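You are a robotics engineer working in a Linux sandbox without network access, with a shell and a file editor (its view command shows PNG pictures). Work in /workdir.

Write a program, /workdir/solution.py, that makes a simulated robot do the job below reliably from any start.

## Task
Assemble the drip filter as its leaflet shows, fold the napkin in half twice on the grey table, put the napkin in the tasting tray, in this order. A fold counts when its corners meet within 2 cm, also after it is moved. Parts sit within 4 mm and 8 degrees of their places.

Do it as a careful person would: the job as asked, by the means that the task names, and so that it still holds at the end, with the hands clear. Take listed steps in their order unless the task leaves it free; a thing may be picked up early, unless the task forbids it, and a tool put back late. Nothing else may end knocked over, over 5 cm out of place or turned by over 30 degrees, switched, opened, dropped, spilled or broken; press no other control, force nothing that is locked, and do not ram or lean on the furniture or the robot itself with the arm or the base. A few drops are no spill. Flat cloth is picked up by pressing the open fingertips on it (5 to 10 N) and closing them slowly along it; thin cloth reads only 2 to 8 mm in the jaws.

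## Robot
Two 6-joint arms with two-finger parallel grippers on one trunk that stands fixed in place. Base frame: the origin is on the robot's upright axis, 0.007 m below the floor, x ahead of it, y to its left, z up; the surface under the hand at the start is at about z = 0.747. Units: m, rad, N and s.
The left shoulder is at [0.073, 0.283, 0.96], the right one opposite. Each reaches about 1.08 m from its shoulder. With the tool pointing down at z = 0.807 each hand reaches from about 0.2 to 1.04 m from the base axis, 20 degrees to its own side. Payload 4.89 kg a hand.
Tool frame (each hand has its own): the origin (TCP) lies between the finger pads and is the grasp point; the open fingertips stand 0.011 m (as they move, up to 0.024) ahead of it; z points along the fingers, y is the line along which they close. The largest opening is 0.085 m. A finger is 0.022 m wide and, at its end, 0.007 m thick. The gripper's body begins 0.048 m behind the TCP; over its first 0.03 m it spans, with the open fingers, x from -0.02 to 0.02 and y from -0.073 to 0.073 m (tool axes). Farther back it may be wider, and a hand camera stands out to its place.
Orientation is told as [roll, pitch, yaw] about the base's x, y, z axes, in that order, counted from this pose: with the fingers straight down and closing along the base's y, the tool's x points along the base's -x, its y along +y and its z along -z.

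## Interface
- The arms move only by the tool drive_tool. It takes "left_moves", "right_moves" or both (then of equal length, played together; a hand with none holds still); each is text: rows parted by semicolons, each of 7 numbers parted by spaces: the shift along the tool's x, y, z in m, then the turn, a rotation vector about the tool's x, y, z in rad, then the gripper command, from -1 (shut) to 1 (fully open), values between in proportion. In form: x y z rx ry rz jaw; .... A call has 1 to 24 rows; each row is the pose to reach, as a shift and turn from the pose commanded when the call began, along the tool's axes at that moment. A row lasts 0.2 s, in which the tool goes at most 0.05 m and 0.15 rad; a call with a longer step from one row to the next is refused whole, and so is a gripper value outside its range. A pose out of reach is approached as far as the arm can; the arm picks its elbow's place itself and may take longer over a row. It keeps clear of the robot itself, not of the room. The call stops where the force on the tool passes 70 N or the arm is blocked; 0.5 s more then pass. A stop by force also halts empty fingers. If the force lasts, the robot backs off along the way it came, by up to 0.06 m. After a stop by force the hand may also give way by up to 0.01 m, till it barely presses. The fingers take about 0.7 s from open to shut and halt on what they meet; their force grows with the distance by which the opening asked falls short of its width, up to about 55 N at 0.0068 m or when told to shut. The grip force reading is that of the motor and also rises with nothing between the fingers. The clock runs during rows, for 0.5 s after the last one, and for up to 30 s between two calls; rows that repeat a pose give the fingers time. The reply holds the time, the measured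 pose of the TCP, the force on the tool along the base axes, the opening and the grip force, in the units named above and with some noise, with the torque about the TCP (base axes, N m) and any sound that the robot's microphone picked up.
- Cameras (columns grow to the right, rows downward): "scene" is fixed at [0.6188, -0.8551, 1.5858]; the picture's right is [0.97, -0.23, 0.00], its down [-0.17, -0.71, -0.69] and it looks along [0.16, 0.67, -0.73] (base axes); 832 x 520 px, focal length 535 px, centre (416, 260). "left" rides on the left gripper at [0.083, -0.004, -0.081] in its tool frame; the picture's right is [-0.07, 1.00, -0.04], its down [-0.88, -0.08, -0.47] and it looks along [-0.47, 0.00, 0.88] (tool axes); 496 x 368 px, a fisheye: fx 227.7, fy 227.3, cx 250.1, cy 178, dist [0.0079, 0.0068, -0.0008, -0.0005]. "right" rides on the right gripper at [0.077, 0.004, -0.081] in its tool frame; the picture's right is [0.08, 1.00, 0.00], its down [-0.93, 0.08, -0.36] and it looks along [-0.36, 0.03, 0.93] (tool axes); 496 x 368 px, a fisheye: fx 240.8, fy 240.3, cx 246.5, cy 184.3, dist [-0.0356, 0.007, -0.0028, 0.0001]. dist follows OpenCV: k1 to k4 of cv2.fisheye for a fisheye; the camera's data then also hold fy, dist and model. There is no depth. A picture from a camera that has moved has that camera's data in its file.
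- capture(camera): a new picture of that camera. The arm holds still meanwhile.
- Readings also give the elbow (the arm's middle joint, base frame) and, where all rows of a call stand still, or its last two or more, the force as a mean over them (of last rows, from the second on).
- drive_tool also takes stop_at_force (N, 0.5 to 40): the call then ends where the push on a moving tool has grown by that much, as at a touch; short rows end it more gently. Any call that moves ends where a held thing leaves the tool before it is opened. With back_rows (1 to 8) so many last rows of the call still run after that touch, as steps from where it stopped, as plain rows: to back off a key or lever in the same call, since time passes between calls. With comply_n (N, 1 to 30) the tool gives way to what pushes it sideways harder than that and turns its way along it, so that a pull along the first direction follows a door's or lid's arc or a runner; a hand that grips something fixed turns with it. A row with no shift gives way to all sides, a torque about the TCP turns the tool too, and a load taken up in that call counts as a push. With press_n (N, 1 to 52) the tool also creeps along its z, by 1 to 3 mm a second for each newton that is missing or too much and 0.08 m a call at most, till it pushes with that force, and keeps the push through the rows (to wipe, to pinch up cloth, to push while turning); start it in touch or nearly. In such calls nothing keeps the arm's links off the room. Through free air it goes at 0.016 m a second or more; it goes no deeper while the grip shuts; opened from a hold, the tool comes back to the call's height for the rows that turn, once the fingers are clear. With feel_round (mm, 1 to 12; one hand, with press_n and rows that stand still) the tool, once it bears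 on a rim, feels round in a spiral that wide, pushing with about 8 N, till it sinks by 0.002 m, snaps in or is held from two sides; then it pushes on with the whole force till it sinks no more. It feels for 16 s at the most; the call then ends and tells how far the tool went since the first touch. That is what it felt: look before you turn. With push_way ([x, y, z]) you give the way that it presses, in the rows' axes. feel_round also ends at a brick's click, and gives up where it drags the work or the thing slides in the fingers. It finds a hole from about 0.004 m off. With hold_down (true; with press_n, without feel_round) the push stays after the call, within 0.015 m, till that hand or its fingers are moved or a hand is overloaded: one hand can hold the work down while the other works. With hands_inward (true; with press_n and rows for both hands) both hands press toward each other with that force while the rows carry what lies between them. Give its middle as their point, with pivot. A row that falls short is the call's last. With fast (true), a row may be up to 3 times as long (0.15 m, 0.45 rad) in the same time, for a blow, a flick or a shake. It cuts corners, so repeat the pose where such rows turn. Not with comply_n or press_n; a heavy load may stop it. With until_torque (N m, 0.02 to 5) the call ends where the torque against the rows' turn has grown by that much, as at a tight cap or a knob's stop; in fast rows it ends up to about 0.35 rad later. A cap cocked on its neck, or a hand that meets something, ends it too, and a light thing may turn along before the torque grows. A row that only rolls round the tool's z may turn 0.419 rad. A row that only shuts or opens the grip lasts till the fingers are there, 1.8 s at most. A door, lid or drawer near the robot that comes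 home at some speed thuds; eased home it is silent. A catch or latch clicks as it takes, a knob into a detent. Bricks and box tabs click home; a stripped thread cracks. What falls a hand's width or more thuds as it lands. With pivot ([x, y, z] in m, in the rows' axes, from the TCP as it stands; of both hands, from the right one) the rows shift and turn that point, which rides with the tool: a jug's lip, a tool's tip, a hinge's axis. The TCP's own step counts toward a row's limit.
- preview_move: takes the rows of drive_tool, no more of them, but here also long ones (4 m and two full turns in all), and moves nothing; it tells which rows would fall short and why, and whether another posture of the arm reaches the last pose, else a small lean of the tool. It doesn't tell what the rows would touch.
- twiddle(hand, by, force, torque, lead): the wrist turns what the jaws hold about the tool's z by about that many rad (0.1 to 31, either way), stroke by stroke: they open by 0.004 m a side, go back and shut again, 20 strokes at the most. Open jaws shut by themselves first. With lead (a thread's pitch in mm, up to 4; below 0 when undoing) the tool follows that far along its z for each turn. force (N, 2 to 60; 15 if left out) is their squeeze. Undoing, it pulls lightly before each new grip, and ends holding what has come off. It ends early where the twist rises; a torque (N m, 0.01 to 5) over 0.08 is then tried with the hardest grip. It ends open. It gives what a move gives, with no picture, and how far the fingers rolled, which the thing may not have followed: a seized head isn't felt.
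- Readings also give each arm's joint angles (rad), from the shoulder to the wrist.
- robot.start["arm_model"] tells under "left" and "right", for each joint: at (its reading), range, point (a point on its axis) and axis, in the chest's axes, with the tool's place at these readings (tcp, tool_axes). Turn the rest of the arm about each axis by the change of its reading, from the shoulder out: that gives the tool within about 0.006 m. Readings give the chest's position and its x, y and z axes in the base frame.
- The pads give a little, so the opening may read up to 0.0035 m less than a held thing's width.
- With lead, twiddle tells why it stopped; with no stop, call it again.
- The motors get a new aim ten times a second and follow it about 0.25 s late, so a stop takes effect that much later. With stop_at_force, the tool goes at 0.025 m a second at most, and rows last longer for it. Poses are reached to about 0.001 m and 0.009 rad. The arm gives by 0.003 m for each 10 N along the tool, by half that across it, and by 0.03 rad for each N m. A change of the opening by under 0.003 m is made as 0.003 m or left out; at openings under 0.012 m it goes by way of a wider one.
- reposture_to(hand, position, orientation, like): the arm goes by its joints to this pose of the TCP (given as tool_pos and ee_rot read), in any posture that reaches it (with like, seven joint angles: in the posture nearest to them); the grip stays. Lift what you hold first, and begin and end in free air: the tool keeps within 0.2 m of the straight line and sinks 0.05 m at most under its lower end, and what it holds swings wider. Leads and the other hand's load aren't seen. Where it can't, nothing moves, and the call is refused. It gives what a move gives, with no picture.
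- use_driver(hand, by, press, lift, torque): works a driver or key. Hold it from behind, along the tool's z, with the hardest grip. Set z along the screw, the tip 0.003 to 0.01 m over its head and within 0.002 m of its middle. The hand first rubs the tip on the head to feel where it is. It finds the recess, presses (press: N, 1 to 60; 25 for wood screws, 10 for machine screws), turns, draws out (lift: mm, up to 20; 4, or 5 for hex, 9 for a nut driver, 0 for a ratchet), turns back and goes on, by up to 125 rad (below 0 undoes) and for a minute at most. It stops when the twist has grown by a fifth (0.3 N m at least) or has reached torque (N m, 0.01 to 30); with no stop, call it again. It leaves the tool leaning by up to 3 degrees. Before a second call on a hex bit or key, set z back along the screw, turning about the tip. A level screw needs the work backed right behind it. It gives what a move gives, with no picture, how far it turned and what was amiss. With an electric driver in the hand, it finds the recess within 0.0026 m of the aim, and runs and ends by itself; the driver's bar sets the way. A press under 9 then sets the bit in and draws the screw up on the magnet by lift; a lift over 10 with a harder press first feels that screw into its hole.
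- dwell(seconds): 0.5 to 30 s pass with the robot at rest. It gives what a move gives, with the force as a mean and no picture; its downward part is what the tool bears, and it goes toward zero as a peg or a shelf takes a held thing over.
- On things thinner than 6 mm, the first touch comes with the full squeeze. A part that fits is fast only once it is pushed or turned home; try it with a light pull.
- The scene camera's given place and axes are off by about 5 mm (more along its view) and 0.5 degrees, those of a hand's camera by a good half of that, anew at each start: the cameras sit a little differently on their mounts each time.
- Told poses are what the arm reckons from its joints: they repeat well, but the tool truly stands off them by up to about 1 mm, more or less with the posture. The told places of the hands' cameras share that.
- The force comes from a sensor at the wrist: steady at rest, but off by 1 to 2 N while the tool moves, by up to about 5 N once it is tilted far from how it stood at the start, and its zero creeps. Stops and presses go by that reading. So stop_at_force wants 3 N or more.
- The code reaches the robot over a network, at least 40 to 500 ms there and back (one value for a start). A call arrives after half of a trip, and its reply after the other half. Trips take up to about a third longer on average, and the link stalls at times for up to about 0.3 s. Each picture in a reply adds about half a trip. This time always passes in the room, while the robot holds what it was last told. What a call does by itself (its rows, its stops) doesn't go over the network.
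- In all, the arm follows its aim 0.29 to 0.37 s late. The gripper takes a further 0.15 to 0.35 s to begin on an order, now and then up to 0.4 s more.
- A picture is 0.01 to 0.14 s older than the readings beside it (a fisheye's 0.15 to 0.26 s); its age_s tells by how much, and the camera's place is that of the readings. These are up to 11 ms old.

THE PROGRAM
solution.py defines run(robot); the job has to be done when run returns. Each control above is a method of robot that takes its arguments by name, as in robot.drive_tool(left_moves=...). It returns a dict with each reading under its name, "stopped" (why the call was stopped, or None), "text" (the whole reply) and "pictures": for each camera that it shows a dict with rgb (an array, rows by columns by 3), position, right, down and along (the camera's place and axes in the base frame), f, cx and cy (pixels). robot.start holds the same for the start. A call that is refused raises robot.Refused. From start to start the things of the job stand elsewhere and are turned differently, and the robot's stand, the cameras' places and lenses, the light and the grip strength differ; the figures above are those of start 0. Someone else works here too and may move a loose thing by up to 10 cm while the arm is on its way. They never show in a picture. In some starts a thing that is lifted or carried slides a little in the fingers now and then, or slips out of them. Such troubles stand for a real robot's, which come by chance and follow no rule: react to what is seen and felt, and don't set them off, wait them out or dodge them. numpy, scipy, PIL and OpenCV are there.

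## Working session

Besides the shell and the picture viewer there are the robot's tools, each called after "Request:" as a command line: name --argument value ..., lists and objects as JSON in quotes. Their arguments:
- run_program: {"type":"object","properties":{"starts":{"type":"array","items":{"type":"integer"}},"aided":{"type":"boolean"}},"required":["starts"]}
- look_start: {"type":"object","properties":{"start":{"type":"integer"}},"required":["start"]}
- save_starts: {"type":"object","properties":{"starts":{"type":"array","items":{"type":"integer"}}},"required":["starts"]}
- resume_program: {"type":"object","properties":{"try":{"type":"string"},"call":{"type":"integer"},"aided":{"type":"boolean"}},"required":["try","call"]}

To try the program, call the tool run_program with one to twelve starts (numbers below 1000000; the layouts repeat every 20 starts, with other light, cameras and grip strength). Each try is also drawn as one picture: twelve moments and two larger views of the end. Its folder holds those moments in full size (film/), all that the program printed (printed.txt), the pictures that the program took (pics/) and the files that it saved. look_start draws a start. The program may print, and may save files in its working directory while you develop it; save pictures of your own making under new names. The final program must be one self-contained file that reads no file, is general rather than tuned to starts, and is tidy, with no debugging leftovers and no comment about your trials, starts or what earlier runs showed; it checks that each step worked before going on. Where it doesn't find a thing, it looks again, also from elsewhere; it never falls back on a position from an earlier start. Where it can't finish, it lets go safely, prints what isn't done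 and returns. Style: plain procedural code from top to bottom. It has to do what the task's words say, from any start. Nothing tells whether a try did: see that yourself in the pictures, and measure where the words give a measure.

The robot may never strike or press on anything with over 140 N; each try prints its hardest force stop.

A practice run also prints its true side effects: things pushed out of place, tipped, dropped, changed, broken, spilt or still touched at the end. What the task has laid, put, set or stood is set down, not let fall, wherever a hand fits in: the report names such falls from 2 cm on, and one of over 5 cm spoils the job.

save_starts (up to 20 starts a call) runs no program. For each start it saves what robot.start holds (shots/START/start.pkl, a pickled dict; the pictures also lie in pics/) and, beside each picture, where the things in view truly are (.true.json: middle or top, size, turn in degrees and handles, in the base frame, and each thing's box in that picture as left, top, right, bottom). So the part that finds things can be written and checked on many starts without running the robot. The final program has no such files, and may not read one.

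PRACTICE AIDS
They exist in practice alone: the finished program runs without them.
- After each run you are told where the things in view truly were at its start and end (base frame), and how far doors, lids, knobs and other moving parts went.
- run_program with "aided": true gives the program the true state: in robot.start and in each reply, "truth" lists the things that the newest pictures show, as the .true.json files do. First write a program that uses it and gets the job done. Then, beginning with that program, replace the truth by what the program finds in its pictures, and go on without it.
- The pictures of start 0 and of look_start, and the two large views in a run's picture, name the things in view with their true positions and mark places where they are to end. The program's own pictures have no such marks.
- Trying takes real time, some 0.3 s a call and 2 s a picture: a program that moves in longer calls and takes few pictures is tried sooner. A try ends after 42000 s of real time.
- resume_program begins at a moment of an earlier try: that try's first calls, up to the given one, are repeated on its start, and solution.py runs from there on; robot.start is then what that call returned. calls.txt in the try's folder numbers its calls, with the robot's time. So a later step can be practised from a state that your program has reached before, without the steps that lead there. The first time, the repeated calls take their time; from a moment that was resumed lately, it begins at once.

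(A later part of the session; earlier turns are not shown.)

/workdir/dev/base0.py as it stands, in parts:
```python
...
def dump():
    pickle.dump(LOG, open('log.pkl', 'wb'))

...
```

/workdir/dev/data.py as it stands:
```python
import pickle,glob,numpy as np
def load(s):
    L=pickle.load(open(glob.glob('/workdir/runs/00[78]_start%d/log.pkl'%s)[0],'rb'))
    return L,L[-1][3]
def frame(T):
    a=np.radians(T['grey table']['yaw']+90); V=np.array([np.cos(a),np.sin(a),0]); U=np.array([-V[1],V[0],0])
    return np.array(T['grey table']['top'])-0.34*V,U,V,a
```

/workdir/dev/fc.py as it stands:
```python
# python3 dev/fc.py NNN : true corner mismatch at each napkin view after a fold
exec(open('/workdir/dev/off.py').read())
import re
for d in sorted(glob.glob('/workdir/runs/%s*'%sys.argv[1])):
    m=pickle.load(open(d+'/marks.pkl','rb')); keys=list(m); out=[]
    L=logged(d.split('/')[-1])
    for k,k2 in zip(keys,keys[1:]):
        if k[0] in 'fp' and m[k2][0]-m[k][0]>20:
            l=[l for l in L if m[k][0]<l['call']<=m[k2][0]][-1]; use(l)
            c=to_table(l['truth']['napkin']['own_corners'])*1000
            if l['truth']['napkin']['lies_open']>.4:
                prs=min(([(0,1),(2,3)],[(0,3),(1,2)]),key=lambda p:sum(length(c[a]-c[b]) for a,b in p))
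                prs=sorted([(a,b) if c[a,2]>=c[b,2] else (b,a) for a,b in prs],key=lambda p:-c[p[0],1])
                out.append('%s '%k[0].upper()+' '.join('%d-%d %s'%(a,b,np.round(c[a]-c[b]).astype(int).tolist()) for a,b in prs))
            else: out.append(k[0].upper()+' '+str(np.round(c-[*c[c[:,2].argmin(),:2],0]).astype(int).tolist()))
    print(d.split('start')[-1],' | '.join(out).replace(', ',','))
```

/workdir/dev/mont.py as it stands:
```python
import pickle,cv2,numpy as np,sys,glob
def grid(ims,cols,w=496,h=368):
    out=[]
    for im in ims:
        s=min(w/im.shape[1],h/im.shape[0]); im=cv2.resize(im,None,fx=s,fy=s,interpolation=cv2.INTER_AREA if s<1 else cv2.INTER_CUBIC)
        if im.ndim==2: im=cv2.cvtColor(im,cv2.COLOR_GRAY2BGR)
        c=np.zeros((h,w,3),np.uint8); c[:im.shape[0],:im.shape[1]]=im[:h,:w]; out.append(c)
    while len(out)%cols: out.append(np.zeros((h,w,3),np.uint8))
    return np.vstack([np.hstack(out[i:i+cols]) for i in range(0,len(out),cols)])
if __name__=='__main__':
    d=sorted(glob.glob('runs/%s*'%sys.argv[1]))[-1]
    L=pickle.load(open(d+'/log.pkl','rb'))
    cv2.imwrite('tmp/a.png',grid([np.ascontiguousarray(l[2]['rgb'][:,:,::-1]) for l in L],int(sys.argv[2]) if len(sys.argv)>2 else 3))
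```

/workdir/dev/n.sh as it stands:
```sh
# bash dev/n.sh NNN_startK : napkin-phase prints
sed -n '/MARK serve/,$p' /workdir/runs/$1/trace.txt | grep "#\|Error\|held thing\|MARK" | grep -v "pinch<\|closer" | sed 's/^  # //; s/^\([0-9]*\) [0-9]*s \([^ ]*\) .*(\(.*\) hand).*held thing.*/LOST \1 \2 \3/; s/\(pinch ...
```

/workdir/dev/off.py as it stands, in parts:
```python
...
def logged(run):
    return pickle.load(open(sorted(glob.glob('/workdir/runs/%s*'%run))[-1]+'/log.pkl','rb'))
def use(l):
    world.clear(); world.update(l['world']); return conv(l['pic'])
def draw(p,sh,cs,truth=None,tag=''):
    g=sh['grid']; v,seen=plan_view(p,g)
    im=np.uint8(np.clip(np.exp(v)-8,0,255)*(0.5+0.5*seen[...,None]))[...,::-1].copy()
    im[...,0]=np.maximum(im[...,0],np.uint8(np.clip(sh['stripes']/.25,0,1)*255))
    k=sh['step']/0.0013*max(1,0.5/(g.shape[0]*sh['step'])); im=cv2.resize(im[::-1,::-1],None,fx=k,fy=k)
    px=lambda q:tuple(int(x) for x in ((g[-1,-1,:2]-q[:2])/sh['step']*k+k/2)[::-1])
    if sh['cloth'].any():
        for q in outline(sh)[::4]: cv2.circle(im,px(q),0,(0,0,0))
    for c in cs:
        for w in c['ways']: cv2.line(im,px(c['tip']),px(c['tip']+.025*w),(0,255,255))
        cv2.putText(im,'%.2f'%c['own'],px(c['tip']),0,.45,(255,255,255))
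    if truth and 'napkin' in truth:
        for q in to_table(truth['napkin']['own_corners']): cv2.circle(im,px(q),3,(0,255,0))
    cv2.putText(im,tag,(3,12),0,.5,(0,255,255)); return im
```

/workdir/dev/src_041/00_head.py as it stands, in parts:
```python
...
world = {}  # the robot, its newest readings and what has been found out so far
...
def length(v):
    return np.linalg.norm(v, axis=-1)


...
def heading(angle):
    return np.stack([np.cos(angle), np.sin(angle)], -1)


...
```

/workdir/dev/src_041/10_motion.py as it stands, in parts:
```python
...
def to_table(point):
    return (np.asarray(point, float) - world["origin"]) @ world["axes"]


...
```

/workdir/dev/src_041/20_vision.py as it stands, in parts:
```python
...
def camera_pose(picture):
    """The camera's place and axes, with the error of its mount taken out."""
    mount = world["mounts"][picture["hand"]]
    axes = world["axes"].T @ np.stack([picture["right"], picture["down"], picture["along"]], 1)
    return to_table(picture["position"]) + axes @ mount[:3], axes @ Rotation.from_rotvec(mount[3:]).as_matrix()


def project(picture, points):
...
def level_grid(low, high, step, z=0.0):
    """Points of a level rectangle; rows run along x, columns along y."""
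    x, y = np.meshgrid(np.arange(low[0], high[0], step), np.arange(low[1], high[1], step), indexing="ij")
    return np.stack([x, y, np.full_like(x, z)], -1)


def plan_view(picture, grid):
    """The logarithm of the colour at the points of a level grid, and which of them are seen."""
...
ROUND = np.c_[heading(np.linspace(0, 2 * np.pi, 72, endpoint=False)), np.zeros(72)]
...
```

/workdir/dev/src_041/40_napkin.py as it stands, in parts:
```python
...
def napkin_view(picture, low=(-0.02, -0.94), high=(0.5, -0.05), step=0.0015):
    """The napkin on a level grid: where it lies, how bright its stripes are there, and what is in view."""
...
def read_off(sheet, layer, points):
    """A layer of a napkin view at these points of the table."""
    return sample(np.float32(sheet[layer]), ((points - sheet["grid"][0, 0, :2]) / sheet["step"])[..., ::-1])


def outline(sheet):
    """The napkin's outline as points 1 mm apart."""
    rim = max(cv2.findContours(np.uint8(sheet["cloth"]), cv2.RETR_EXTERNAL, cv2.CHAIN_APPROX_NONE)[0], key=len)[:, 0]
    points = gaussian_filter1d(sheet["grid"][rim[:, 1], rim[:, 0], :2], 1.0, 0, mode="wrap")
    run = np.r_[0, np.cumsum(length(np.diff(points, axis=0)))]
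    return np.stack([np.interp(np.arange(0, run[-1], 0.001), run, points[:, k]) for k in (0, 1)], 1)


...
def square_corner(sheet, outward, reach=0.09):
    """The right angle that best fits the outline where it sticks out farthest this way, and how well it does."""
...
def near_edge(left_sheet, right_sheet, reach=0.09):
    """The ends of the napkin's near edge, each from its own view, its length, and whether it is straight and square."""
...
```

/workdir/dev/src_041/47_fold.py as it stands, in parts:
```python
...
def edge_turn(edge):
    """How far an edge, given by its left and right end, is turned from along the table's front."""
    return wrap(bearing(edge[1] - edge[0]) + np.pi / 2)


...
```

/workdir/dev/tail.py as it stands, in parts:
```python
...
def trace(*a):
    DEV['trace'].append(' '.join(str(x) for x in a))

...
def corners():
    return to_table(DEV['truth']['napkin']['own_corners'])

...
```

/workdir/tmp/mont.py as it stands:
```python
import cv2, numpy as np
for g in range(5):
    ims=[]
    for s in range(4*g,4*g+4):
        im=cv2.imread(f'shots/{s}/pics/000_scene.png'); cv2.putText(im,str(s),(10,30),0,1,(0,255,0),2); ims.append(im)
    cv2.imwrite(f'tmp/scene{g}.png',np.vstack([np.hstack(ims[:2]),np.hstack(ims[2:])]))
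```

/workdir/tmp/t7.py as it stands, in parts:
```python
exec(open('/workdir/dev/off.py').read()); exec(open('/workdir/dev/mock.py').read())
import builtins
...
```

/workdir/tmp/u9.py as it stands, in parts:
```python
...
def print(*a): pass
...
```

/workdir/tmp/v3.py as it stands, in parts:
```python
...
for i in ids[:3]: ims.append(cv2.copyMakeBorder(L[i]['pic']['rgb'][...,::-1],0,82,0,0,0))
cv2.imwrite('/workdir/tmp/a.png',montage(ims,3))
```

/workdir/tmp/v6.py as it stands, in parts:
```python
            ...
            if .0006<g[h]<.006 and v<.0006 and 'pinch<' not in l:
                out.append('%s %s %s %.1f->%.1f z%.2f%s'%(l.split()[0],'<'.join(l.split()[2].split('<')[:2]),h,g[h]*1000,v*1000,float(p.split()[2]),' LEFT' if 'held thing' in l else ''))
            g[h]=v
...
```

```bash
cd /workdir
python3 dev/fc.py 041 | sed 's/F [0-9]-[0-9] \[[^]]*[0-9][0-9][0-9][^]]*\] [^|]*| //g'; python3 dev/fq.py 041 | cut -c10-200
```

```text
59 F 3-0 [-9,-5,2] 2-1 [-1,0,4] | F [[-7,6,1],[-4,4,8],[-4,4,14],[0,0,0]] | P [[-7,6,6],[-3,5,10],[-1,5,14],[0,0,5]]
62 F 1-0 [-4,-3,1] 2-3 [2,-8,11] | F [[10,7,9],[5,3,12],[0,0,4],[4,9,12]] | P [[10,7,12],[6,3,16],[0,0,7],[4,9,16]]
67 
71 F 2-1 [-1,1,1] 3-0 [6,-2,1] | F [[3,7,2],[3,1,1],[0,0,0],[5,4,3]] | P [[4,3,9],[4,-1,8],[0,0,6],[8,1,9]] | F 2-3 [-3,0,0] 1-0 [15,-4,1] | F [[-5,5,1],[4,2,3],[0,0,0],[1,-2,1]] | P [[-5,3,8],[6,1,9],[0,0,6],[0,-4,7]]
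72 F 0-1 [6,-4,9] 3-2 [-8,3,1] | F [[9,-4,12],[0,0,0],[2,7,1],[5,6,0]] | P [[10,-4,16],[0,0,5],[2,7,5],[6,4,5]]
73 
74 F 3-2 [-7,3,8] 0-1 [-4,-4,3] | F [[7,-12,7],[11,-9,1],[1,-4,2],[0,0,0]] | P [[6,-12,12],[11,-11,6],[1,-6,7],[0,0,5]]
75 F 2-3 [5,0,1] 0-1 [-9,-4,1] | F [[0,2,12],[5,6,11],[0,0,4],[4,3,10]] | P [[-2,1,17],[4,3,16],[0,0,9],[1,2,15]]
76 F 0-1 [-2,9,16] 3-2 [23,-8,6] | F [[0,0,1],[1,-4,2],[2,-9,4],[20,-14,16]] | P [[0,0,5],[-1,-5,8],[2,-10,10],[20,-12,23]]
77 F 0-1 [-11,15,4] 3-2 [-2,-3,5] | F [[-8,18,14],[5,1,9],[-3,5,3],[0,0,0]] | P [[-6,20,17],[8,2,14],[-2,7,8],[0,0,5]]
78 
79 F 2-3 [8,-17,0] 0-1 [8,-13,3] | F [[0,0,0],[2,6,0],[3,3,3],[-1,14,4]] | P [[0,0,5],[3,6,5],[6,3,8],[1,13,9]]
59 held .331 trail .331 st 1.000 own 1.00 .99 x 53 skew -4 off -10 z [0,11] moved [[1,-1],[-8,-3]] err [[0,1,3],[-6,10,2]] seen [[1,1],[-4,-2]]
59 held .167 trail .167 st .999 own 1.00 1.00 x 58 skew -11 off -15 z [1,0] moved [[0,-1],[1,-1]] err [[3,-2,7],[-4,4,14]]
62 held .316 trail .316 st .997 own 1.00 1.00 x 38 skew -14 off -19 z [0,0] moved [[1,1],[-6,1]] err [[-3,4,1],[-11,-3,12]] seen [[-2,0],[-16,-2]]
62 held .162 trail .162 st 1.000 own 1.00 1.00 x 43 skew -6 off -3 z [18,4] moved [[-2,-5],[0,0]] err [[5,-1,-3],[6,3,8]]
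71 held .335 trail .335 st 1.000 own 1.00 1.00 x 37 skew -10 off -8 z [0,0] moved [[0,0],[0,0]] err [[-2,-5,1],[0,1,2]] seen [[0,3],[1,0]]
71 held .171 trail .171 st 1.000 own 1.00 1.00 x 51 skew +1 off +8 z [1,0] moved [[1,-1],[0,0]] err [[0,6,1],[5,4,3]]
71 held .331 trail .331 st 1.000 own 1.00 1.00 x 49 skew -2 off +1 z [0,3] moved [[-3,0],[0,0]] err [[-4,-15,1],[-1,2,0]] seen [[1,-2],[-2,2]]
71 held .170 trail .170 st 1.000 own 1.00 1.00 x 49 skew -3 off +5 z [0,1] moved [[2,-2],[1,-1]] err [[-5,5,1],[4,4,2]]
72 held .322 trail .322 st .999 own 1.00 1.00 x 39 skew -4 off -10 z [0,0] moved [[-1,0],[-4,0]] err [[-1,-6,10],[2,6,1]] seen [[-3,-4],[-5,0]]
72 held .150 trail .150 st .999 own 1.00 1.00 x 41 skew +6 off +10 z [4,1] moved [[-3,1],[-2,0]] err [[-2,-7,-1],[5,-9,12]]
74 held .320 trail .320 st .999 own 1.00 1.00 x 35 skew -1 off -2 z [0,0] moved [[0,1],[-1,0]] err [[-3,3,3],[3,8,8]] seen [[-3,5],[-2,7]]
74 held .149 trail .149 st .999 own 1.00 1.00 x 62 skew -3 off +2 z [0,9] moved [[-1,-1],[0,-1]] err [[10,-8,1],[6,-7,5]]
75 held .323 trail .323 st .999 own 1.00 .89 x 29 skew -5 off +1 z [7,1] moved [[0,0],[0,0]] err [[4,-8,-2],[-1,-5,1]] seen [[-1,-2],[-4,-3]]
75 held .168 trail .168 st 1.000 own 1.00 1.00 x 41 skew +3 off +17 z [15,4] moved [[-1,-2],[0,-1]] err [[2,2,1],[0,2,8]]
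76 held .325 trail .325 st 1.000 own 1.00 .88 x 34 skew +16 off +13 z [1,2] moved [[0,0],[-1,0]] err [[-8,-22,7],[5,2,15]] seen [[0,-1],[-5,1]]
76 held .145 trail .145 st .998 own 1.00 1.00 x 37 skew +5 off +6 z [3,14] moved [[-1,0],[-2,-2]] err [[2,-9,3],[19,-10,14]]
77 held .325 trail .325 st 1.000 own .89 .94 x 37 skew +2 off -13 z [10,13] moved [[1,2],[-6,-1]] err [[-14,-12,-4],[3,-2,-3]] seen [[0,2],[-6,-4]]
77 held .155 trail .155 st .996 own 1.00 1.00 x 31 skew +0 off +13 z [2,0] moved [[1,-2],[-1,-3]] err [[-4,14,11],[5,1,9]]
79 held .318 trail .318 st .996 own .92 1.00 x 19 skew -7 off -18 z [4,7] moved [[-1,0],[-6,-1]] err [[-15,-10,0],[10,10,-2]] seen [[-13,-7],[-4,4]]
79 held .157 trail .157 st .999 own .97 1.00 x 35 skew -1 off +1 z [1,0] moved [[0,-1],[-1,0]] err [[-3,8,4],[3,2,3]]
```

```bash
cd /workdir && cat > tmp/v7.py <<'E'
exec(open('/workdir/dev/off.py').read())
ims=[]
for r in ['041_start76','041_start77','041_start79','041_start72','041_start74','041_start75','041_start59','040_start53']:
    L=logged(r)
    l=[l for l in L if 'slide_out<put_in' in l['where']][-1]; p=use(l)
    c=to_table(l['truth']['napkin']['own_corners']); px=project(p,c); m=px.mean(0).astype(int)
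    im=cv2.resize(p['rgb'][m[1]-35:m[1]+45,m[0]-35:m[0]+45,::-1],None,fx=4.5,fy=4.5,interpolation=cv2.INTER_CUBIC)
    for q,z in zip(px,c[:,2]): 
        u=tuple(((q-m+35.5)*4.5).astype(int)); cv2.circle(im,u,2,(0,255,0)); cv2.putText(im,'%.0f'%(z*1000),u,0,.4,(255,255,255))
    cv2.putText(im,r[-2:]+' %.0f'%(1000*max(length(a-b) for a in c for b in c)),(3,15),0,.5,(0,255,255)); ims.append(im)
cv2.imwrite('/workdir/tmp/a.png',montage(ims,4))
E
python3 tmp/v7.py
```

```text
(no output)
```

View /workdir/tmp/a.png

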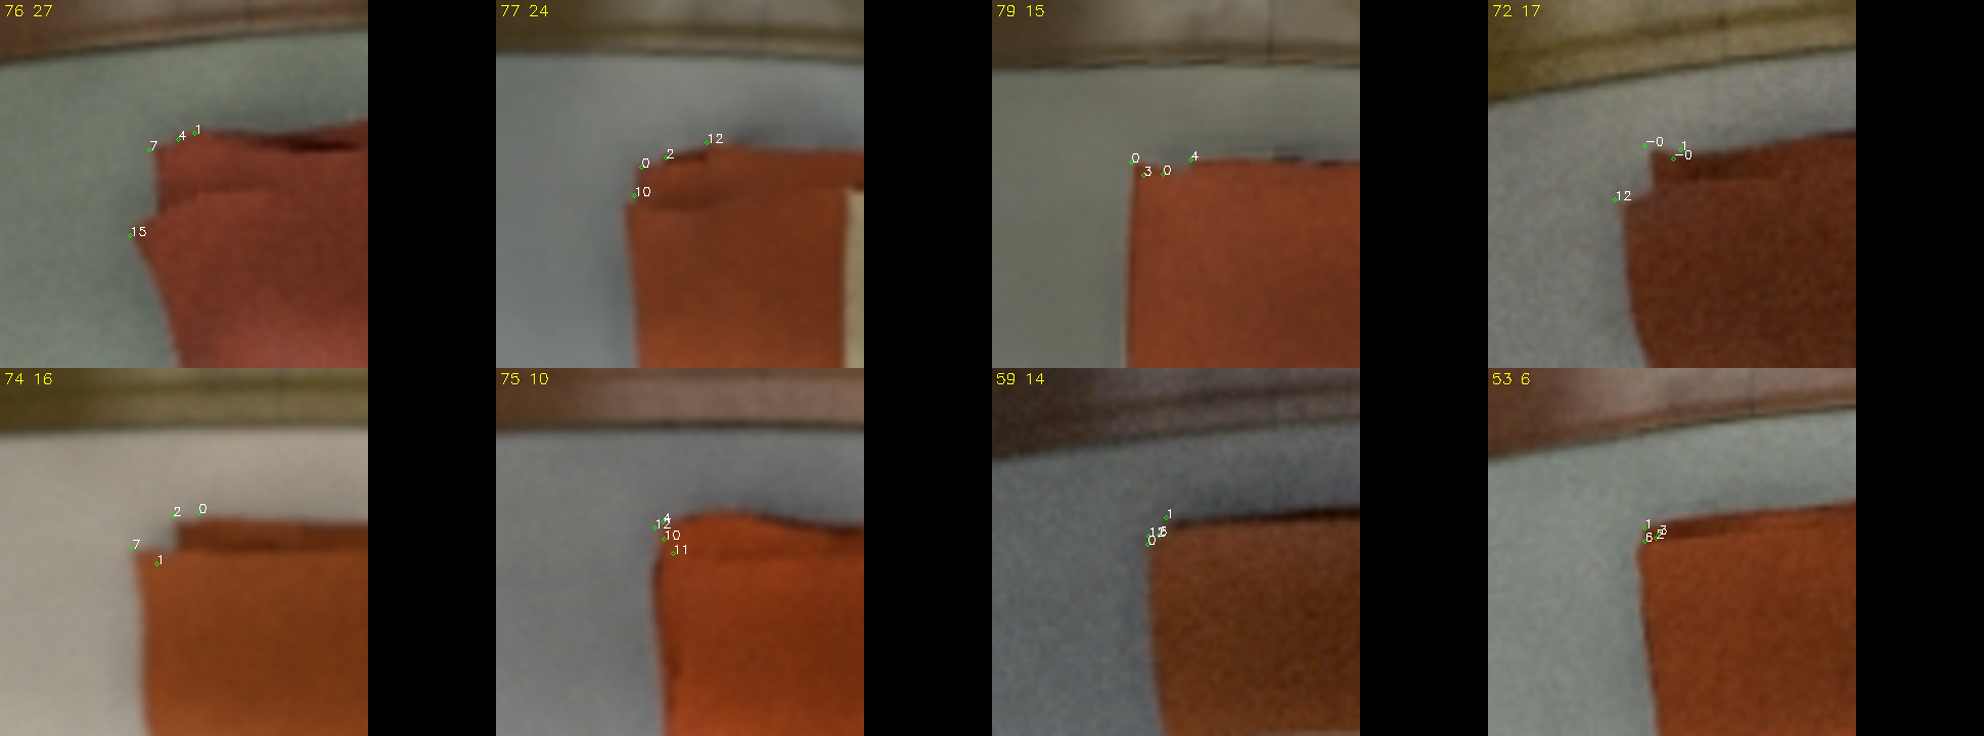

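```bash
cd /workdir && cat > dev/hc.py <<'E'
# held corners of fold 1 through the steps: (x, inward, z) against the ideal place
import re,glob,sys,numpy as np
E=r'# edge (\S+) straight (\S+) own (\S+) (\S+) \[ *(\S+) +(\S+?) *\] \[ *(\S+) +(\S+?) *\]'
C=lambda l:np.array(eval(re.search(r' C(\[\[.*?\]\])',l)[1]),float)
for a in sys.argv[1:]:
 for d in sorted(glob.glob('/workdir/runs/%s*'%a)):
  T=open(d+'/trace.txt').read().split('\n')
  for i,l in enumerate(T):
    if 'lay_edge_on' in l and 'lay_edge_on' not in T[i+1]:
      back=lambda pat,j=i:next(k for k in range(j,0,-1) if re.search(pat,T[k]))
      t=back('# edge'); s=back('# shut'); h=back('# edge',s)
      H=np.array(re.search(E,T[h]).groups(),float); R=np.array(re.search(E,T[t]).groups(),float)
      if H[0]<.25: continue
      fit=H[4:].reshape(2,2)*1000; w=H[0]*500; ends=R[4:].reshape(2,2)*1000
      c0=C(T[h+1]); ids=[np.linalg.norm(c0[:,:2]-f,axis=1).argmin() for f in fit]
      slid=np.array([[-19,-360+w],[-19,-360-w]]); u=(ends[0]-ends[1]); u/=np.linalg.norm(u); land=ends.mean(0)+np.array([u*w*.98,-u*w*.98])
      steps=[(c0,fit),(C(T[back(' slide<',s)]),slid),(C(T[s-1]),slid),(C(T[i-1]),land),(C(T[i+3]),land)]
      for k in (0,1):
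        print(d[-10:-8],d[-2:],'LR'[k],'%.2f'%H[2+k],*['%3d,%3d,%3d |'%(c[ids[k],0]-q[k,0],(c[ids[k],1]-q[k,1])*(-1,1)[k],c[ids[k],2]) for c,q in steps],end='  ' if not k else '\n')
E
python3 dev/hc.py 040 041 | sed 's/  */ /g; s/, /,/g'
```

```text
40 51 L 1.00 0,-1,0 | 2,0,-5 | 3,0,13 | 7,0,25 | 1,-2,6 | 40 51 R 1.00 0,-4,0 | 1,-1,-4 | 3,-1,13 | 6,0,25 | 0,-1,4 |
40 52 L 1.00 6,-2,1 | 15,1,-13 | 11,-8,10 | 14,-7,19 | 9,-10,4 | 40 52 R 1.00 -1,0,1 | 0,0,-3 | 2,-2,13 | 7,-2,25 | 2,2,2 |
40 53 L 1.00 0,0,2 | 0,0,-4 | 1,2,14 | 7,2,25 | 0,0,4 | 40 53 R 1.00 2,1,1 | 5,1,-8 | 4,3,13 | 6,1,26 | 1,-2,2 |
40 55 L 1.00 0,9,1 | 6,10,-8 | 4,13,13 | 9,13,24 | 2,3,7 | 40 55 R 0.77 4,-9,12 | 3,-8,10 | 0,-6,3 | 3,-7,15 | 3,-9,1 |
40 55 L 1.00 4,-1,1 | 6,-1,-5 | 7,-1,11 | 12,-2,24 | 8,-4,1 | 40 55 R 0.94 -2,6,1 | 0,8,-13 | -3,8,16 | 2,8,28 | -1,3,7 |
40 56 L 1.00 0,2,3 | 2,6,-7 | 2,7,15 | 6,6,26 | 2,1,8 | 40 56 R 1.00 -5,3,18 | -7,6,-17 | 1,14,14 | 5,12,26 | 1,7,7 |
40 57 L 0.94 0,5,0 | 4,5,-9 | 4,6,11 | 8,6,24 | 3,3,2 | 40 57 R 1.00 2,0,0 | 7,0,-14 | 2,1,15 | 6,2,26 | 0,0,1 |
40 58 L 1.00 -4,0,1 | -4,0,-8 | -5,3,18 | 1,3,30 | -4,1,5 | 40 58 R 1.00 0,0,1 | 1,-2,-9 | 0,-1,17 | 4,0,27 | -2,-1,2 |
40 59 L 0.96 0,6,0 | 5,7,-10 | 2,10,15 | 8,8,25 | 4,4,1 | 40 59 R 0.86 -4,9,13 | -6,12,-2 | -7,15,19 | 0,14,30 | -6,8,9 |
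40 60 L 1.00 1,0,1 | 5,1,-9 | 3,1,12 | 8,0,24 | -4,0,1 | 40 60 R 1.00 4,0,1 | 7,-2,-8 | 5,-2,11 | 10,-1,23 | 5,-1,2 |
40 67 L 1.00 1,2,5 | 3,3,1 | 3,5,12 | 8,3,25 | -3,3,8 | 40 67 R 1.00 -2,2,2 | -2,2,-6 | -1,3,16 | 4,3,28 | -1,1,3 |
40 70 L 1.00 -2,2,3 | -1,3,-5 | 1,5,16 | 5,5,27 | 0,3,5 | 40 70 R 0.87 14,17,18 | 2,14,14 | 11,16,9 | 15,15,19 | 7,5,17 |
41 59 L 1.00 3,3,3 | 3,3,4 | 3,5,14 | 7,4,26 | 0,-1,3 | 41 59 R 0.93 -10,8,14 | -9,10,-16 | -9,11,20 | -4,10,35 | -10,6,12 |
41 62 L 1.00 -2,-1,0 | -2,0,0 | 1,0,12 | 6,0,25 | 0,-4,1 | 41 62 R 1.00 -1,0,0 | -2,2,-1 | 1,3,17 | 4,2,28 | 0,1,12 |
41 71 L 1.00 1,1,0 | 3,3,-8 | 3,6,13 | 6,5,25 | -1,4,1 | 41 71 R 1.00 1,-2,0 | 5,-3,-11 | 2,-1,13 | 7,-1,25 | 0,-2,2 |
41 71 L 0.88 -6,6,9 | -7,10,-2 | -6,17,18 | -1,15,32 | -7,11,1 | 41 71 R 1.00 2,3,0 | 4,1,-4 | 3,3,15 | 5,1,26 | 1,-1,2 |
41 72 L 0.87 3,8,13 | 1,3,3 | 5,-1,14 | 8,-3,26 | 0,-2,10 | 41 72 R 1.00 1,3,0 | 2,3,-9 | 2,3,13 | 6,4,24 | 2,0,1 |
41 74 L 1.00 0,0,8 | 2,0,9 | 2,0,13 | 6,0,25 | 0,-3,3 | 41 74 R 0.97 0,0,10 | -1,1,10 | 2,-4,12 | 7,-4,24 | 3,-3,8 |
41 75 L 1.00 2,2,1 | 6,6,-10 | 4,6,12 | 8,5,24 | 4,2,5 | 41 75 R 1.00 1,0,5 | 1,0,-9 | 3,-1,15 | 7,-1,25 | 2,-5,2 |
41 76 L 0.87 -9,8,13 | -11,9,6 | -6,15,19 | -1,15,30 | -7,11,8 | 41 76 R 0.90 7,-4,6 | 7,-5,6 | 8,-4,9 | 10,-5,22 | 8,-8,16 |
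41 77 L 0.92 -8,13,15 | -9,13,-11 | -7,21,19 | -2,19,33 | -12,6,4 | 41 77 R 0.96 -6,4,6 | -9,-1,-1 | -5,-2,17 | 0,-3,31 | 2,-4,9 |
41 79 L 1.00 2,0,0 | 3,2,-5 | 4,4,12 | 6,3,25 | -3,0,1 | 41 79 R 1.00 2,4,0 | 6,2,-10 | 4,2,11 | 9,3,24 | 8,2,3 |
```

```bash
cd /workdir
cat > tmp/w1.py <<'E'
exec(open('/workdir/dev/off.py').read())
D=[]
for d in sorted(glob.glob('/workdir/runs/04*')):
    L=logged(d.split('/')[-1])
    for i,l in enumerate(L):
        w=l['where']
        if 'napkin' not in l['truth']: continue
        if w.startswith('slide_out_by_corners'): kind='held1'
        elif 'trailing_edge' in w: kind='trail'
        elif w.startswith('view_from<slide_out<serve') or w.startswith('view_from<slide_out<fold'): kind='held2'
        else: continue
        p=use(l); t=to_table(p['tcp']); c=to_table(l['truth']['napkin']['own_corners'])
        if kind=='held1': sh=napkin_view(p,t[:2]-.14,t[:2]+.14,.001)
        elif kind=='trail': sh=napkin_view(p,(-0.02,-0.68),(0.2,-0.15),.001)
        else: sh=napkin_view(p,(-0.01,-0.65),(0.2,-0.1),.001)
        if sh['area']<.004: continue
        near=c[np.argsort(c[:,0])[:2]]; near=near[np.argsort(-near[:,1])]
        if kind=='trail': kind+='1' if length(near[0]-near[1])>.1 else '2'
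        D.append(dict(run=d[-11:],i=i,kind=kind,hand=p['hand'],sheet={k:v for k,v in sh.items()},near=near,eye=camera_pose(p)[0]))
pickle.dump(D,open('/workdir/tmp/corners.pkl','wb'))
import collections; print(collections.Counter(e['kind'] for e in D))
E
python3 tmp/w1.py; cat > tmp/w2.py <<'E'
exec(open('/workdir/dev/off.py').read())
D=pickle.load(open('/workdir/tmp/corners.pkl','rb')); ims=[]
for e in D:
    if e['kind'] not in sys.argv[1:]: continue
    k=e['hand']=='right'; out=(.75,-.75)[k]*np.pi
    c=square_corner(e['sheet'],out,.07 if e['kind']=='held1' else .09); t=e['near'][int(k)]
    if .008<length(c['tip']-t[:2])<.03:
        l=logged(e['run'])[e['i']]; p=use(l)
        g=level_grid(t[:2]-(.025,.075-.05*k),t[:2]+(.075,.025+.05*k),.0005,.007)[:200,:200]; v,_=plan_view(p,g)
        im=np.uint8(np.clip((np.exp(v)-8)*1.3,0,255))[::-1,::-1,::-1].copy(); px=lambda q:tuple(int(x) for x in ((g[-1,-1,:2]-q[:2])/.0005)[::-1])
        for w in c['ways']: cv2.line(im,px(c['tip']),px(c['tip']+.07*w),(0,255,255))
        cv2.circle(im,px(t),3,(0,255,0)); cv2.putText(im,'%s %d z%.0f %.2f'%(e['run'][2]+e['run'][-2:],e['i'],1000*t[2],c['own']),(3,12),0,.4,(255,255,255)); ims.append(im)
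print(len(ims)); ims=ims[::max(1,len(ims)//24)][:24]
while len(ims)%8: ims.append(0*ims[0])
cv2.imwrite('/workdir/tmp/a.png',np.vstack([np.hstack(ims[i:i+8]) for i in range(0,len(ims),8)]))
E
python3 tmp/w2.py trail1
```

```text
Counter({'held1': 146, 'trail1': 92, 'trail2': 42, 'held2': 21})
24
```

View /workdir/tmp/a.png

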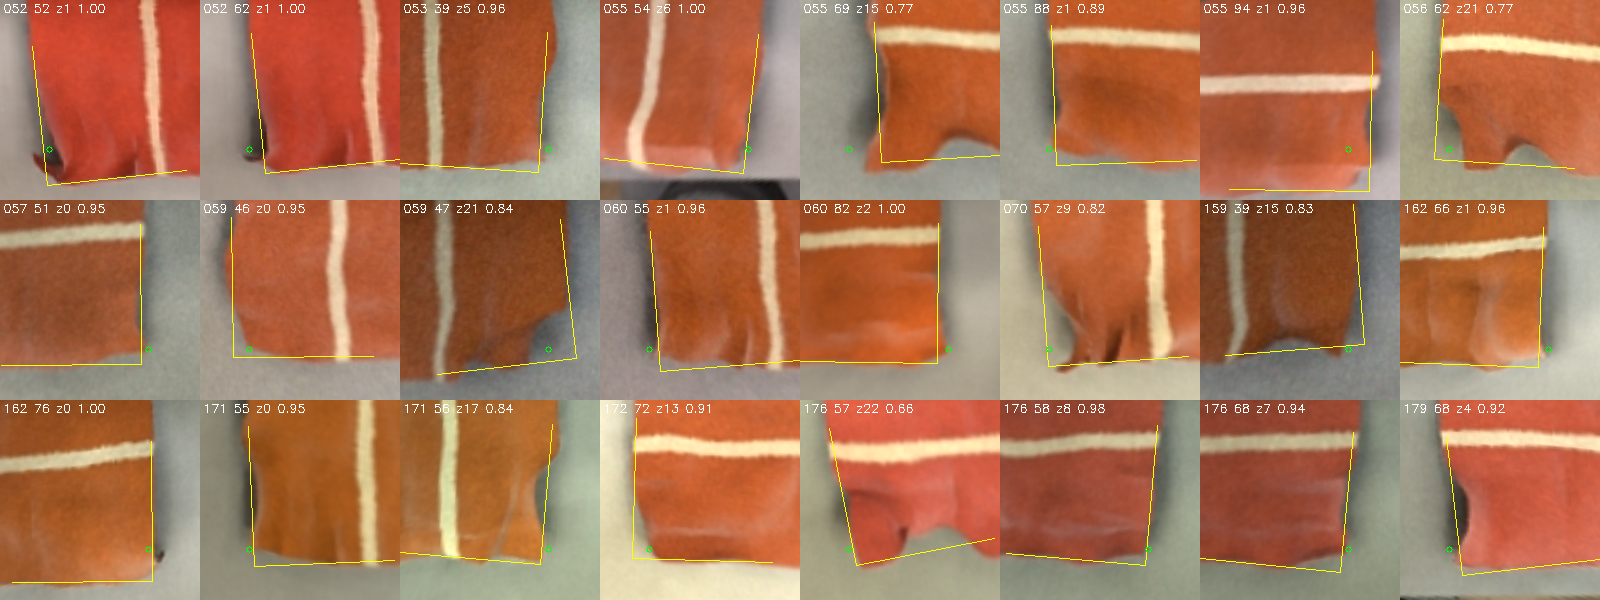

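```bash
cd /workdir && cat > tmp/w3.py <<'E'
exec(open('/workdir/dev/off.py').read())
D=pickle.load(open('/workdir/tmp/corners.pkl','rb'))
P=[]
for a,b in zip(D,D[1:]):
    if a['run']==b['run'] and a['i']+1==b['i'] and a['kind']==b['kind'] and a['hand']!=b['hand']:
        l,r=(a,b) if a['hand']=='left' else (b,a)
        if P and P[-1][0]['run']==a['run'] and abs(P[-1][0]['near']-l['near']).max()<.001: continue
        P.append((l,r))
P+=[(e,e) for e in D if e['kind']=='held2']
def pts(sheet):
    points=outline(sheet); clear=read_off(sheet,"seen",points[:,None]+0.004*ROUND[::9,:2]).min(1); return points[clear==clear.max()]
_p=print; print=lambda *a:None
Q=[]
for l,r in P:
    e,w,ok=near_edge(l['sheet'],r['sheet'],.07 if l['kind']=='held1' else .09)
    if ok and (l['kind'][-1]=='2' or w>.3): Q.append(dict(kind=l['kind'],run=l['run'],i=l['i'],e=e,p=[pts(l['sheet']),pts(r['sheet'])],t=l['near'],eye=[l['eye'],r['eye']]))
print=_p
pickle.dump(Q,open('/workdir/tmp/pairs.pkl','wb'))
E
python3 tmp/w3.py; cat > tmp/w4.py <<'E'
exec(open('/workdir/dev/off.py').read())
Q=pickle.load(open('/workdir/tmp/pairs.pkl','rb'))
def sq(points,outward,reach,skip=0,angle=None,fs=.001):
    tip=points[np.argmax(points@heading(outward))]; d=length(points-tip); points=points[(d<reach)&(d>=skip)]
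    f=lambda v:((points-v[:2])@heading((v[2] if angle is None else outward+angle)+np.pi*np.array([.75,-.75])).T).min(1)
    return least_squares(f,(*tip,outward),loss='soft_l1',f_scale=fs,x_scale=(1,1,20)).x[:2]
O=(.75*np.pi,-.75*np.pi)
def reproj(q,z):
    return [e[:2]+(p-e[:2])*(e[2]-z)/(e[2]-.007) for p,e in zip(q['p'],q['eye'])]
def mk(reach,skip=0,fix=False,z=.007):
    return lambda q:np.array([sq(p,o,reach,skip,edge_turn(q['e']) if fix else None) for p,o in zip(reproj(q,z),O)])
def ext(z): return lambda q:np.array([p[np.argmax(p@heading(o+edge_turn(q['e'])))]+.0015*heading(o) for p,o in zip(reproj(q,z),O)])
M={'now':lambda q:q['e'],'extreme':ext(.007),'extreme3':ext(.003)}
for r,s,f in [(.04,0,1),(.07,0,1),(.1,0,1),(.13,0,0),(.13,0,1),(.13,.05,1),(.13,.05,0)]: M['%s %s %s'%(r,s,f)]=mk(r,s,f)
M['.13 fix z3']=mk(.13,0,1,.003)
for kind in ('held1','trail1','held2','trail2'):
    q=[x for x in Q if x['kind']==kind]; print(kind,len(q))
    for n,f in M.items():
        if kind[-1]=='1':
            E=np.array([x['t'][:,:2]-f(x) for x in q])*1000; ex=E[...,0].ravel(); ey=(E[...,1]*(-1,1)).ravel(); m=E[...,1].mean(1)
        else:
            E=np.array([x['t'][:,:2].mean(0)-f(x)[1] for x in q])*1000; ex,ey=E.T; m=ey
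        d=np.hypot(ex-np.median(ex),ey-np.median(ey))
        print('  %-12s x %.1f±%.1f in %.1f±%.1f mid ±%.1f  p90 %.1f max %.0f'%(n,np.median(ex),ex.std(),np.median(ey),ey.std(),m.std(),np.percentile(d,90),d.max()))
E
python3 tmp/w4.py
```

```text
held1 45
  now          x 0.6±4.6 in 1.3±4.0 mid ±2.8  p90 10.3 max 20
  extreme      x -0.3±3.6 in 0.5±2.0 mid ±1.3  p90 6.9 max 12
  extreme3     x -1.2±3.7 in 1.3±2.0 mid ±1.3  p90 7.0 max 12
  0.04 0 1     x 0.4±4.9 in 0.3±3.1 mid ±2.1  p90 9.0 max 20
  0.07 0 1     x 2.3±5.1 in -0.1±3.8 mid ±2.5  p90 9.2 max 21
  0.1 0 1      x 3.2±5.1 in -0.2±4.3 mid ±2.8  p90 10.5 max 22
  0.13 0 0     x 1.1±4.4 in 1.7±4.1 mid ±2.8  p90 8.9 max 20
  0.13 0 1     x 3.8±5.3 in -0.3±4.9 mid ±3.2  p90 11.7 max 24
  0.13 0.05 1  x 4.9±5.5 in -0.2±5.7 mid ±3.7  p90 12.2 max 25
  0.13 0.05 0  x 1.9±6.3 in 2.8±10.2 mid ±6.7  p90 10.8 max 93
  .13 fix z3   x 2.8±5.3 in 0.6±4.9 mid ±3.2  p90 11.6 max 24
trail1 43
  now          x 4.2±4.8 in 0.0±5.6 mid ±3.9  p90 9.7 max 39
  extreme      x 1.2±4.4 in -0.5±3.3 mid ±2.6  p90 9.5 max 26
  extreme3     x 3.4±4.4 in -1.9±3.4 mid ±2.6  p90 9.7 max 26
  0.04 0 1     x 2.5±4.8 in -0.6±3.7 mid ±2.6  p90 7.5 max 26
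  0.07 0 1     x 3.0±4.7 in 0.1±4.3 mid ±2.9  p90 7.9 max 29
  0.1 0 1      x 3.2±4.8 in 0.7±5.4 mid ±3.9  p90 8.5 max 41
  0.13 0 0     x 4.3±5.0 in 0.2±5.6 mid ±4.0  p90 9.6 max 42
  0.13 0 1     x 3.2±4.9 in 1.5±5.6 mid ±4.1  p90 9.2 max 41
  0.13 0.05 1  x 3.3±5.2 in 2.2±5.7 mid ±4.2  p90 10.3 max 41
  0.13 0.05 0  x 4.4±5.3 in 1.0±5.4 mid ±3.9  p90 10.2 max 42
  .13 fix z3   x 5.5±4.9 in 0.4±5.6 mid ±4.1  p90 9.1 max 41
held2 21
  now          x 1.7±2.6 in 0.7±3.3 mid ±3.3  p90 6.8 max 10
  extreme      x 0.7±4.1 in -0.9±3.2 mid ±3.2  p90 7.3 max 13
  extreme3     x 0.0±4.1 in 0.6±3.2 mid ±3.2  p90 7.3 max 13
  0.04 0 1     x 2.0±2.8 in 0.8±2.7 mid ±2.7  p90 4.6 max 10
  0.07 0 1     x 2.5±2.5 in 0.1±2.9 mid ±2.9  p90 5.6 max 10
  0.1 0 1      x 2.5±2.4 in -0.7±2.9 mid ±2.9  p90 6.4 max 11
  0.13 0 0     x 1.8±2.6 in -0.3±2.9 mid ±2.9  p90 6.3 max 11
  0.13 0 1     x 2.3±2.4 in -1.2±3.0 mid ±3.0  p90 6.6 max 11
  0.13 0.05 1  x 2.2±2.4 in -1.7±3.3 mid ±3.3  p90 7.3 max 12
  0.13 0.05 0  x 2.6±3.0 in -1.5±2.8 mid ±2.8  p90 7.8 max 11
  .13 fix z3   x 1.9±2.4 in 0.4±3.0 mid ±3.0  p90 6.7 max 12
trail2 21
  now          x 1.0±2.5 in 2.4±3.4 mid ±3.4  p90 4.9 max 14
  extreme      x -0.5±2.0 in 1.7±3.3 mid ±3.3  p90 6.1 max 12
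  extreme3     x 1.7±2.0 in 0.4±3.3 mid ±3.3  p90 6.5 max 12
  0.04 0 1     x 0.3±2.1 in 2.8±3.2 mid ±3.2  p90 4.2 max 13
  0.07 0 1     x 0.2±2.2 in 3.2±3.4 mid ±3.4  p90 4.9 max 14
  0.1 0 1      x 0.3±2.3 in 3.8±3.6 mid ±3.6  p90 4.7 max 14
  0.13 0 0     x 0.9±2.5 in 2.9±3.4 mid ±3.4  p90 4.8 max 15
  0.13 0 1     x 0.1±2.3 in 4.2±3.7 mid ±3.7  p90 4.7 max 15
  0.13 0.05 1  x 0.2±2.4 in 4.6±4.0 mid ±4.0  p90 5.6 max 15
  0.13 0.05 0  x 1.4±2.6 in 3.7±3.8 mid ±3.8  p90 5.9 max 14
  .13 fix z3   x 2.4±2.3 in 3.1±3.7 mid ±3.7  p90 4.9 max 14
```

```bash
cd /workdir; cat > dev/f2.py <<'E'
# fold 2: held/trail width, top pair minus bottom pair, bottom pair vs seen, top pair vs aim
import re,glob,sys,numpy as np
E=r'# edge (\S+) straight (\S+) own (\S+) (\S+) \[ *(\S+) +(\S+?) *\] \[ *(\S+) +(\S+?) *\]'
C=lambda l:np.array(eval(re.search(r' C(\[\[.*?\]\])',l)[1]),float)
rows=[]
for a in sys.argv[1:]:
 for d in sorted(glob.glob('/workdir/runs/%s*'%a)):
  T=open(d+'/trace.txt').read().split('\n')
  for i,l in enumerate(T):
    if 'lay_edge_on' in l and 'lay_edge_on' not in T[i+1]:
      back=lambda pat,j=i:next(k for k in range(j,0,-1) if re.search(pat,T[k]))
      t=back('# edge'); s=back('# shut'); h=back('# edge',s)
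      H=np.array(re.search(E,T[h]).groups(),float)*1000; R=np.array(re.search(E,T[t]).groups(),float)*1000
      if H[0]>250: continue
      b=C(T[back('carry_edge<trailing')]); lo,hi=np.argsort(b[:,2]).reshape(2,2); e=C(T[i+3])
      r=[int(d[-2:]),H[0],R[0],*(e[hi].mean(0)-e[lo].mean(0))[:2],*(e[lo].mean(0)[:2]-R[6:]),*(e[hi].mean(0)[:2]-R[6:]),*(C(T[h+1] if ' C[' in T[h+1] else T[h+2])[hi].mean(0)[:2]-H[6:])]
      rows.append(r); print('%d held %d trail %d err %.0f,%.0f bottom %.0f,%.0f top %.0f,%.0f held-seen %.0f,%.0f'%tuple(r))
r=np.array(rows); print(r.mean(0).round(1),r.std(0).round(1)); x=(r[:,2]-r[:,1])/2; k=np.polyfit(x,r[:,4],1); print(k,(r[:,4]-np.polyval(k,x)).std())
E
python3 dev/f2.py 040 041 | tail -14; bash dev/n.sh 041_start71 | grep "put_in" | cut -c1-300; cat > tmp/v8.py <<'E'
exec(open('/workdir/dev/off.py').read())
ims=[]
for d in sorted(glob.glob('/workdir/runs/%s*'%sys.argv[1])):
  for l in logged(d.split('/')[-1]):
    if l['where'].startswith('view_from<put_in'):
        p=use(l); m=world['tray'][0]; g=level_grid(m-.13,m+.13,.001,.01)[:260,:260]; v,_=plan_view(p,g)
        im=np.uint8(np.clip((np.exp(v)-8)*1.2,0,255))[::-1,::-1,::-1].copy(); cv2.putText(im,d[-2:],(3,12),0,.5,(255,255,255)); ims.append(im)
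while len(ims)%5: ims.append(0*ims[0])
cv2.imwrite('/workdir/tmp/a.png',np.vstack([np.hstack(ims[i:i+5]) for i in range(0,len(ims),5)]))
E
python3 tmp/v8.py 041
```

```text
70 held 164 trail 161 err 0,2 bottom 5,2 top 6,4 held-seen 3,8
59 held 164 trail 167 err -0,1 bottom 4,1 top 3,2 held-seen 0,1
62 held 156 trail 162 err 6,1 bottom 1,4 top 6,5 held-seen 1,2
71 held 162 trail 171 err 2,5 bottom -3,1 top -0,6 held-seen 5,-1
71 held 156 trail 170 err -0,4 bottom 1,1 top 0,6 held-seen 5,-2
72 held 162 trail 150 err 2,-8 bottom -0,4 top 1,-4 held-seen 0,2
74 held 163 trail 149 err 8,-8 bottom -4,-1 top 4,-8 held-seen 0,-0
75 held 156 trail 168 err 1,2 bottom 0,6 top 2,8 held-seen 3,-2
76 held 156 trail 145 err 10,-10 bottom 3,0 top 13,-9 held-seen 11,-4
77 held 153 trail 155 err 0,8 bottom 3,-1 top 3,6 held-seen 2,4
79 held 159 trail 157 err 0,5 bottom 1,2 top 1,7 held-seen 2,6
[ 6.450e+01  1.595e+02  1.627e+02  2.100e+00  1.400e+00 -1.000e-01
  2.600e+00  2.000e+00  4.000e+00  2.200e+00  1.200e+00] [9.  3.3 7.8 2.9 5.  3.  3.  3.8 4.9 2.5 3.3]
[0.68221237 0.35652341] 4.123917380902432
put_in_tray0 453;edge .164 straight 1.000 own 1.00 1.00 ;shut [.002];sides [.159 .086 .164 .074] of .166 .166 area .50;sides [.074 .159 .086 .164] of .166 .166 area .50;sides [.067 .071 .089 .060] of .166 .166 area .23;sides [.060 .067 .071 .089 ] of .166 .166 area .23;edge .068 straight .997 own .3
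put_in_tray1 707;edge .163 straight 1.000 own 1.00 1.00 ;shut [.002];sides [.153 .161 .160 .159] of .166 .166 area .92;
```

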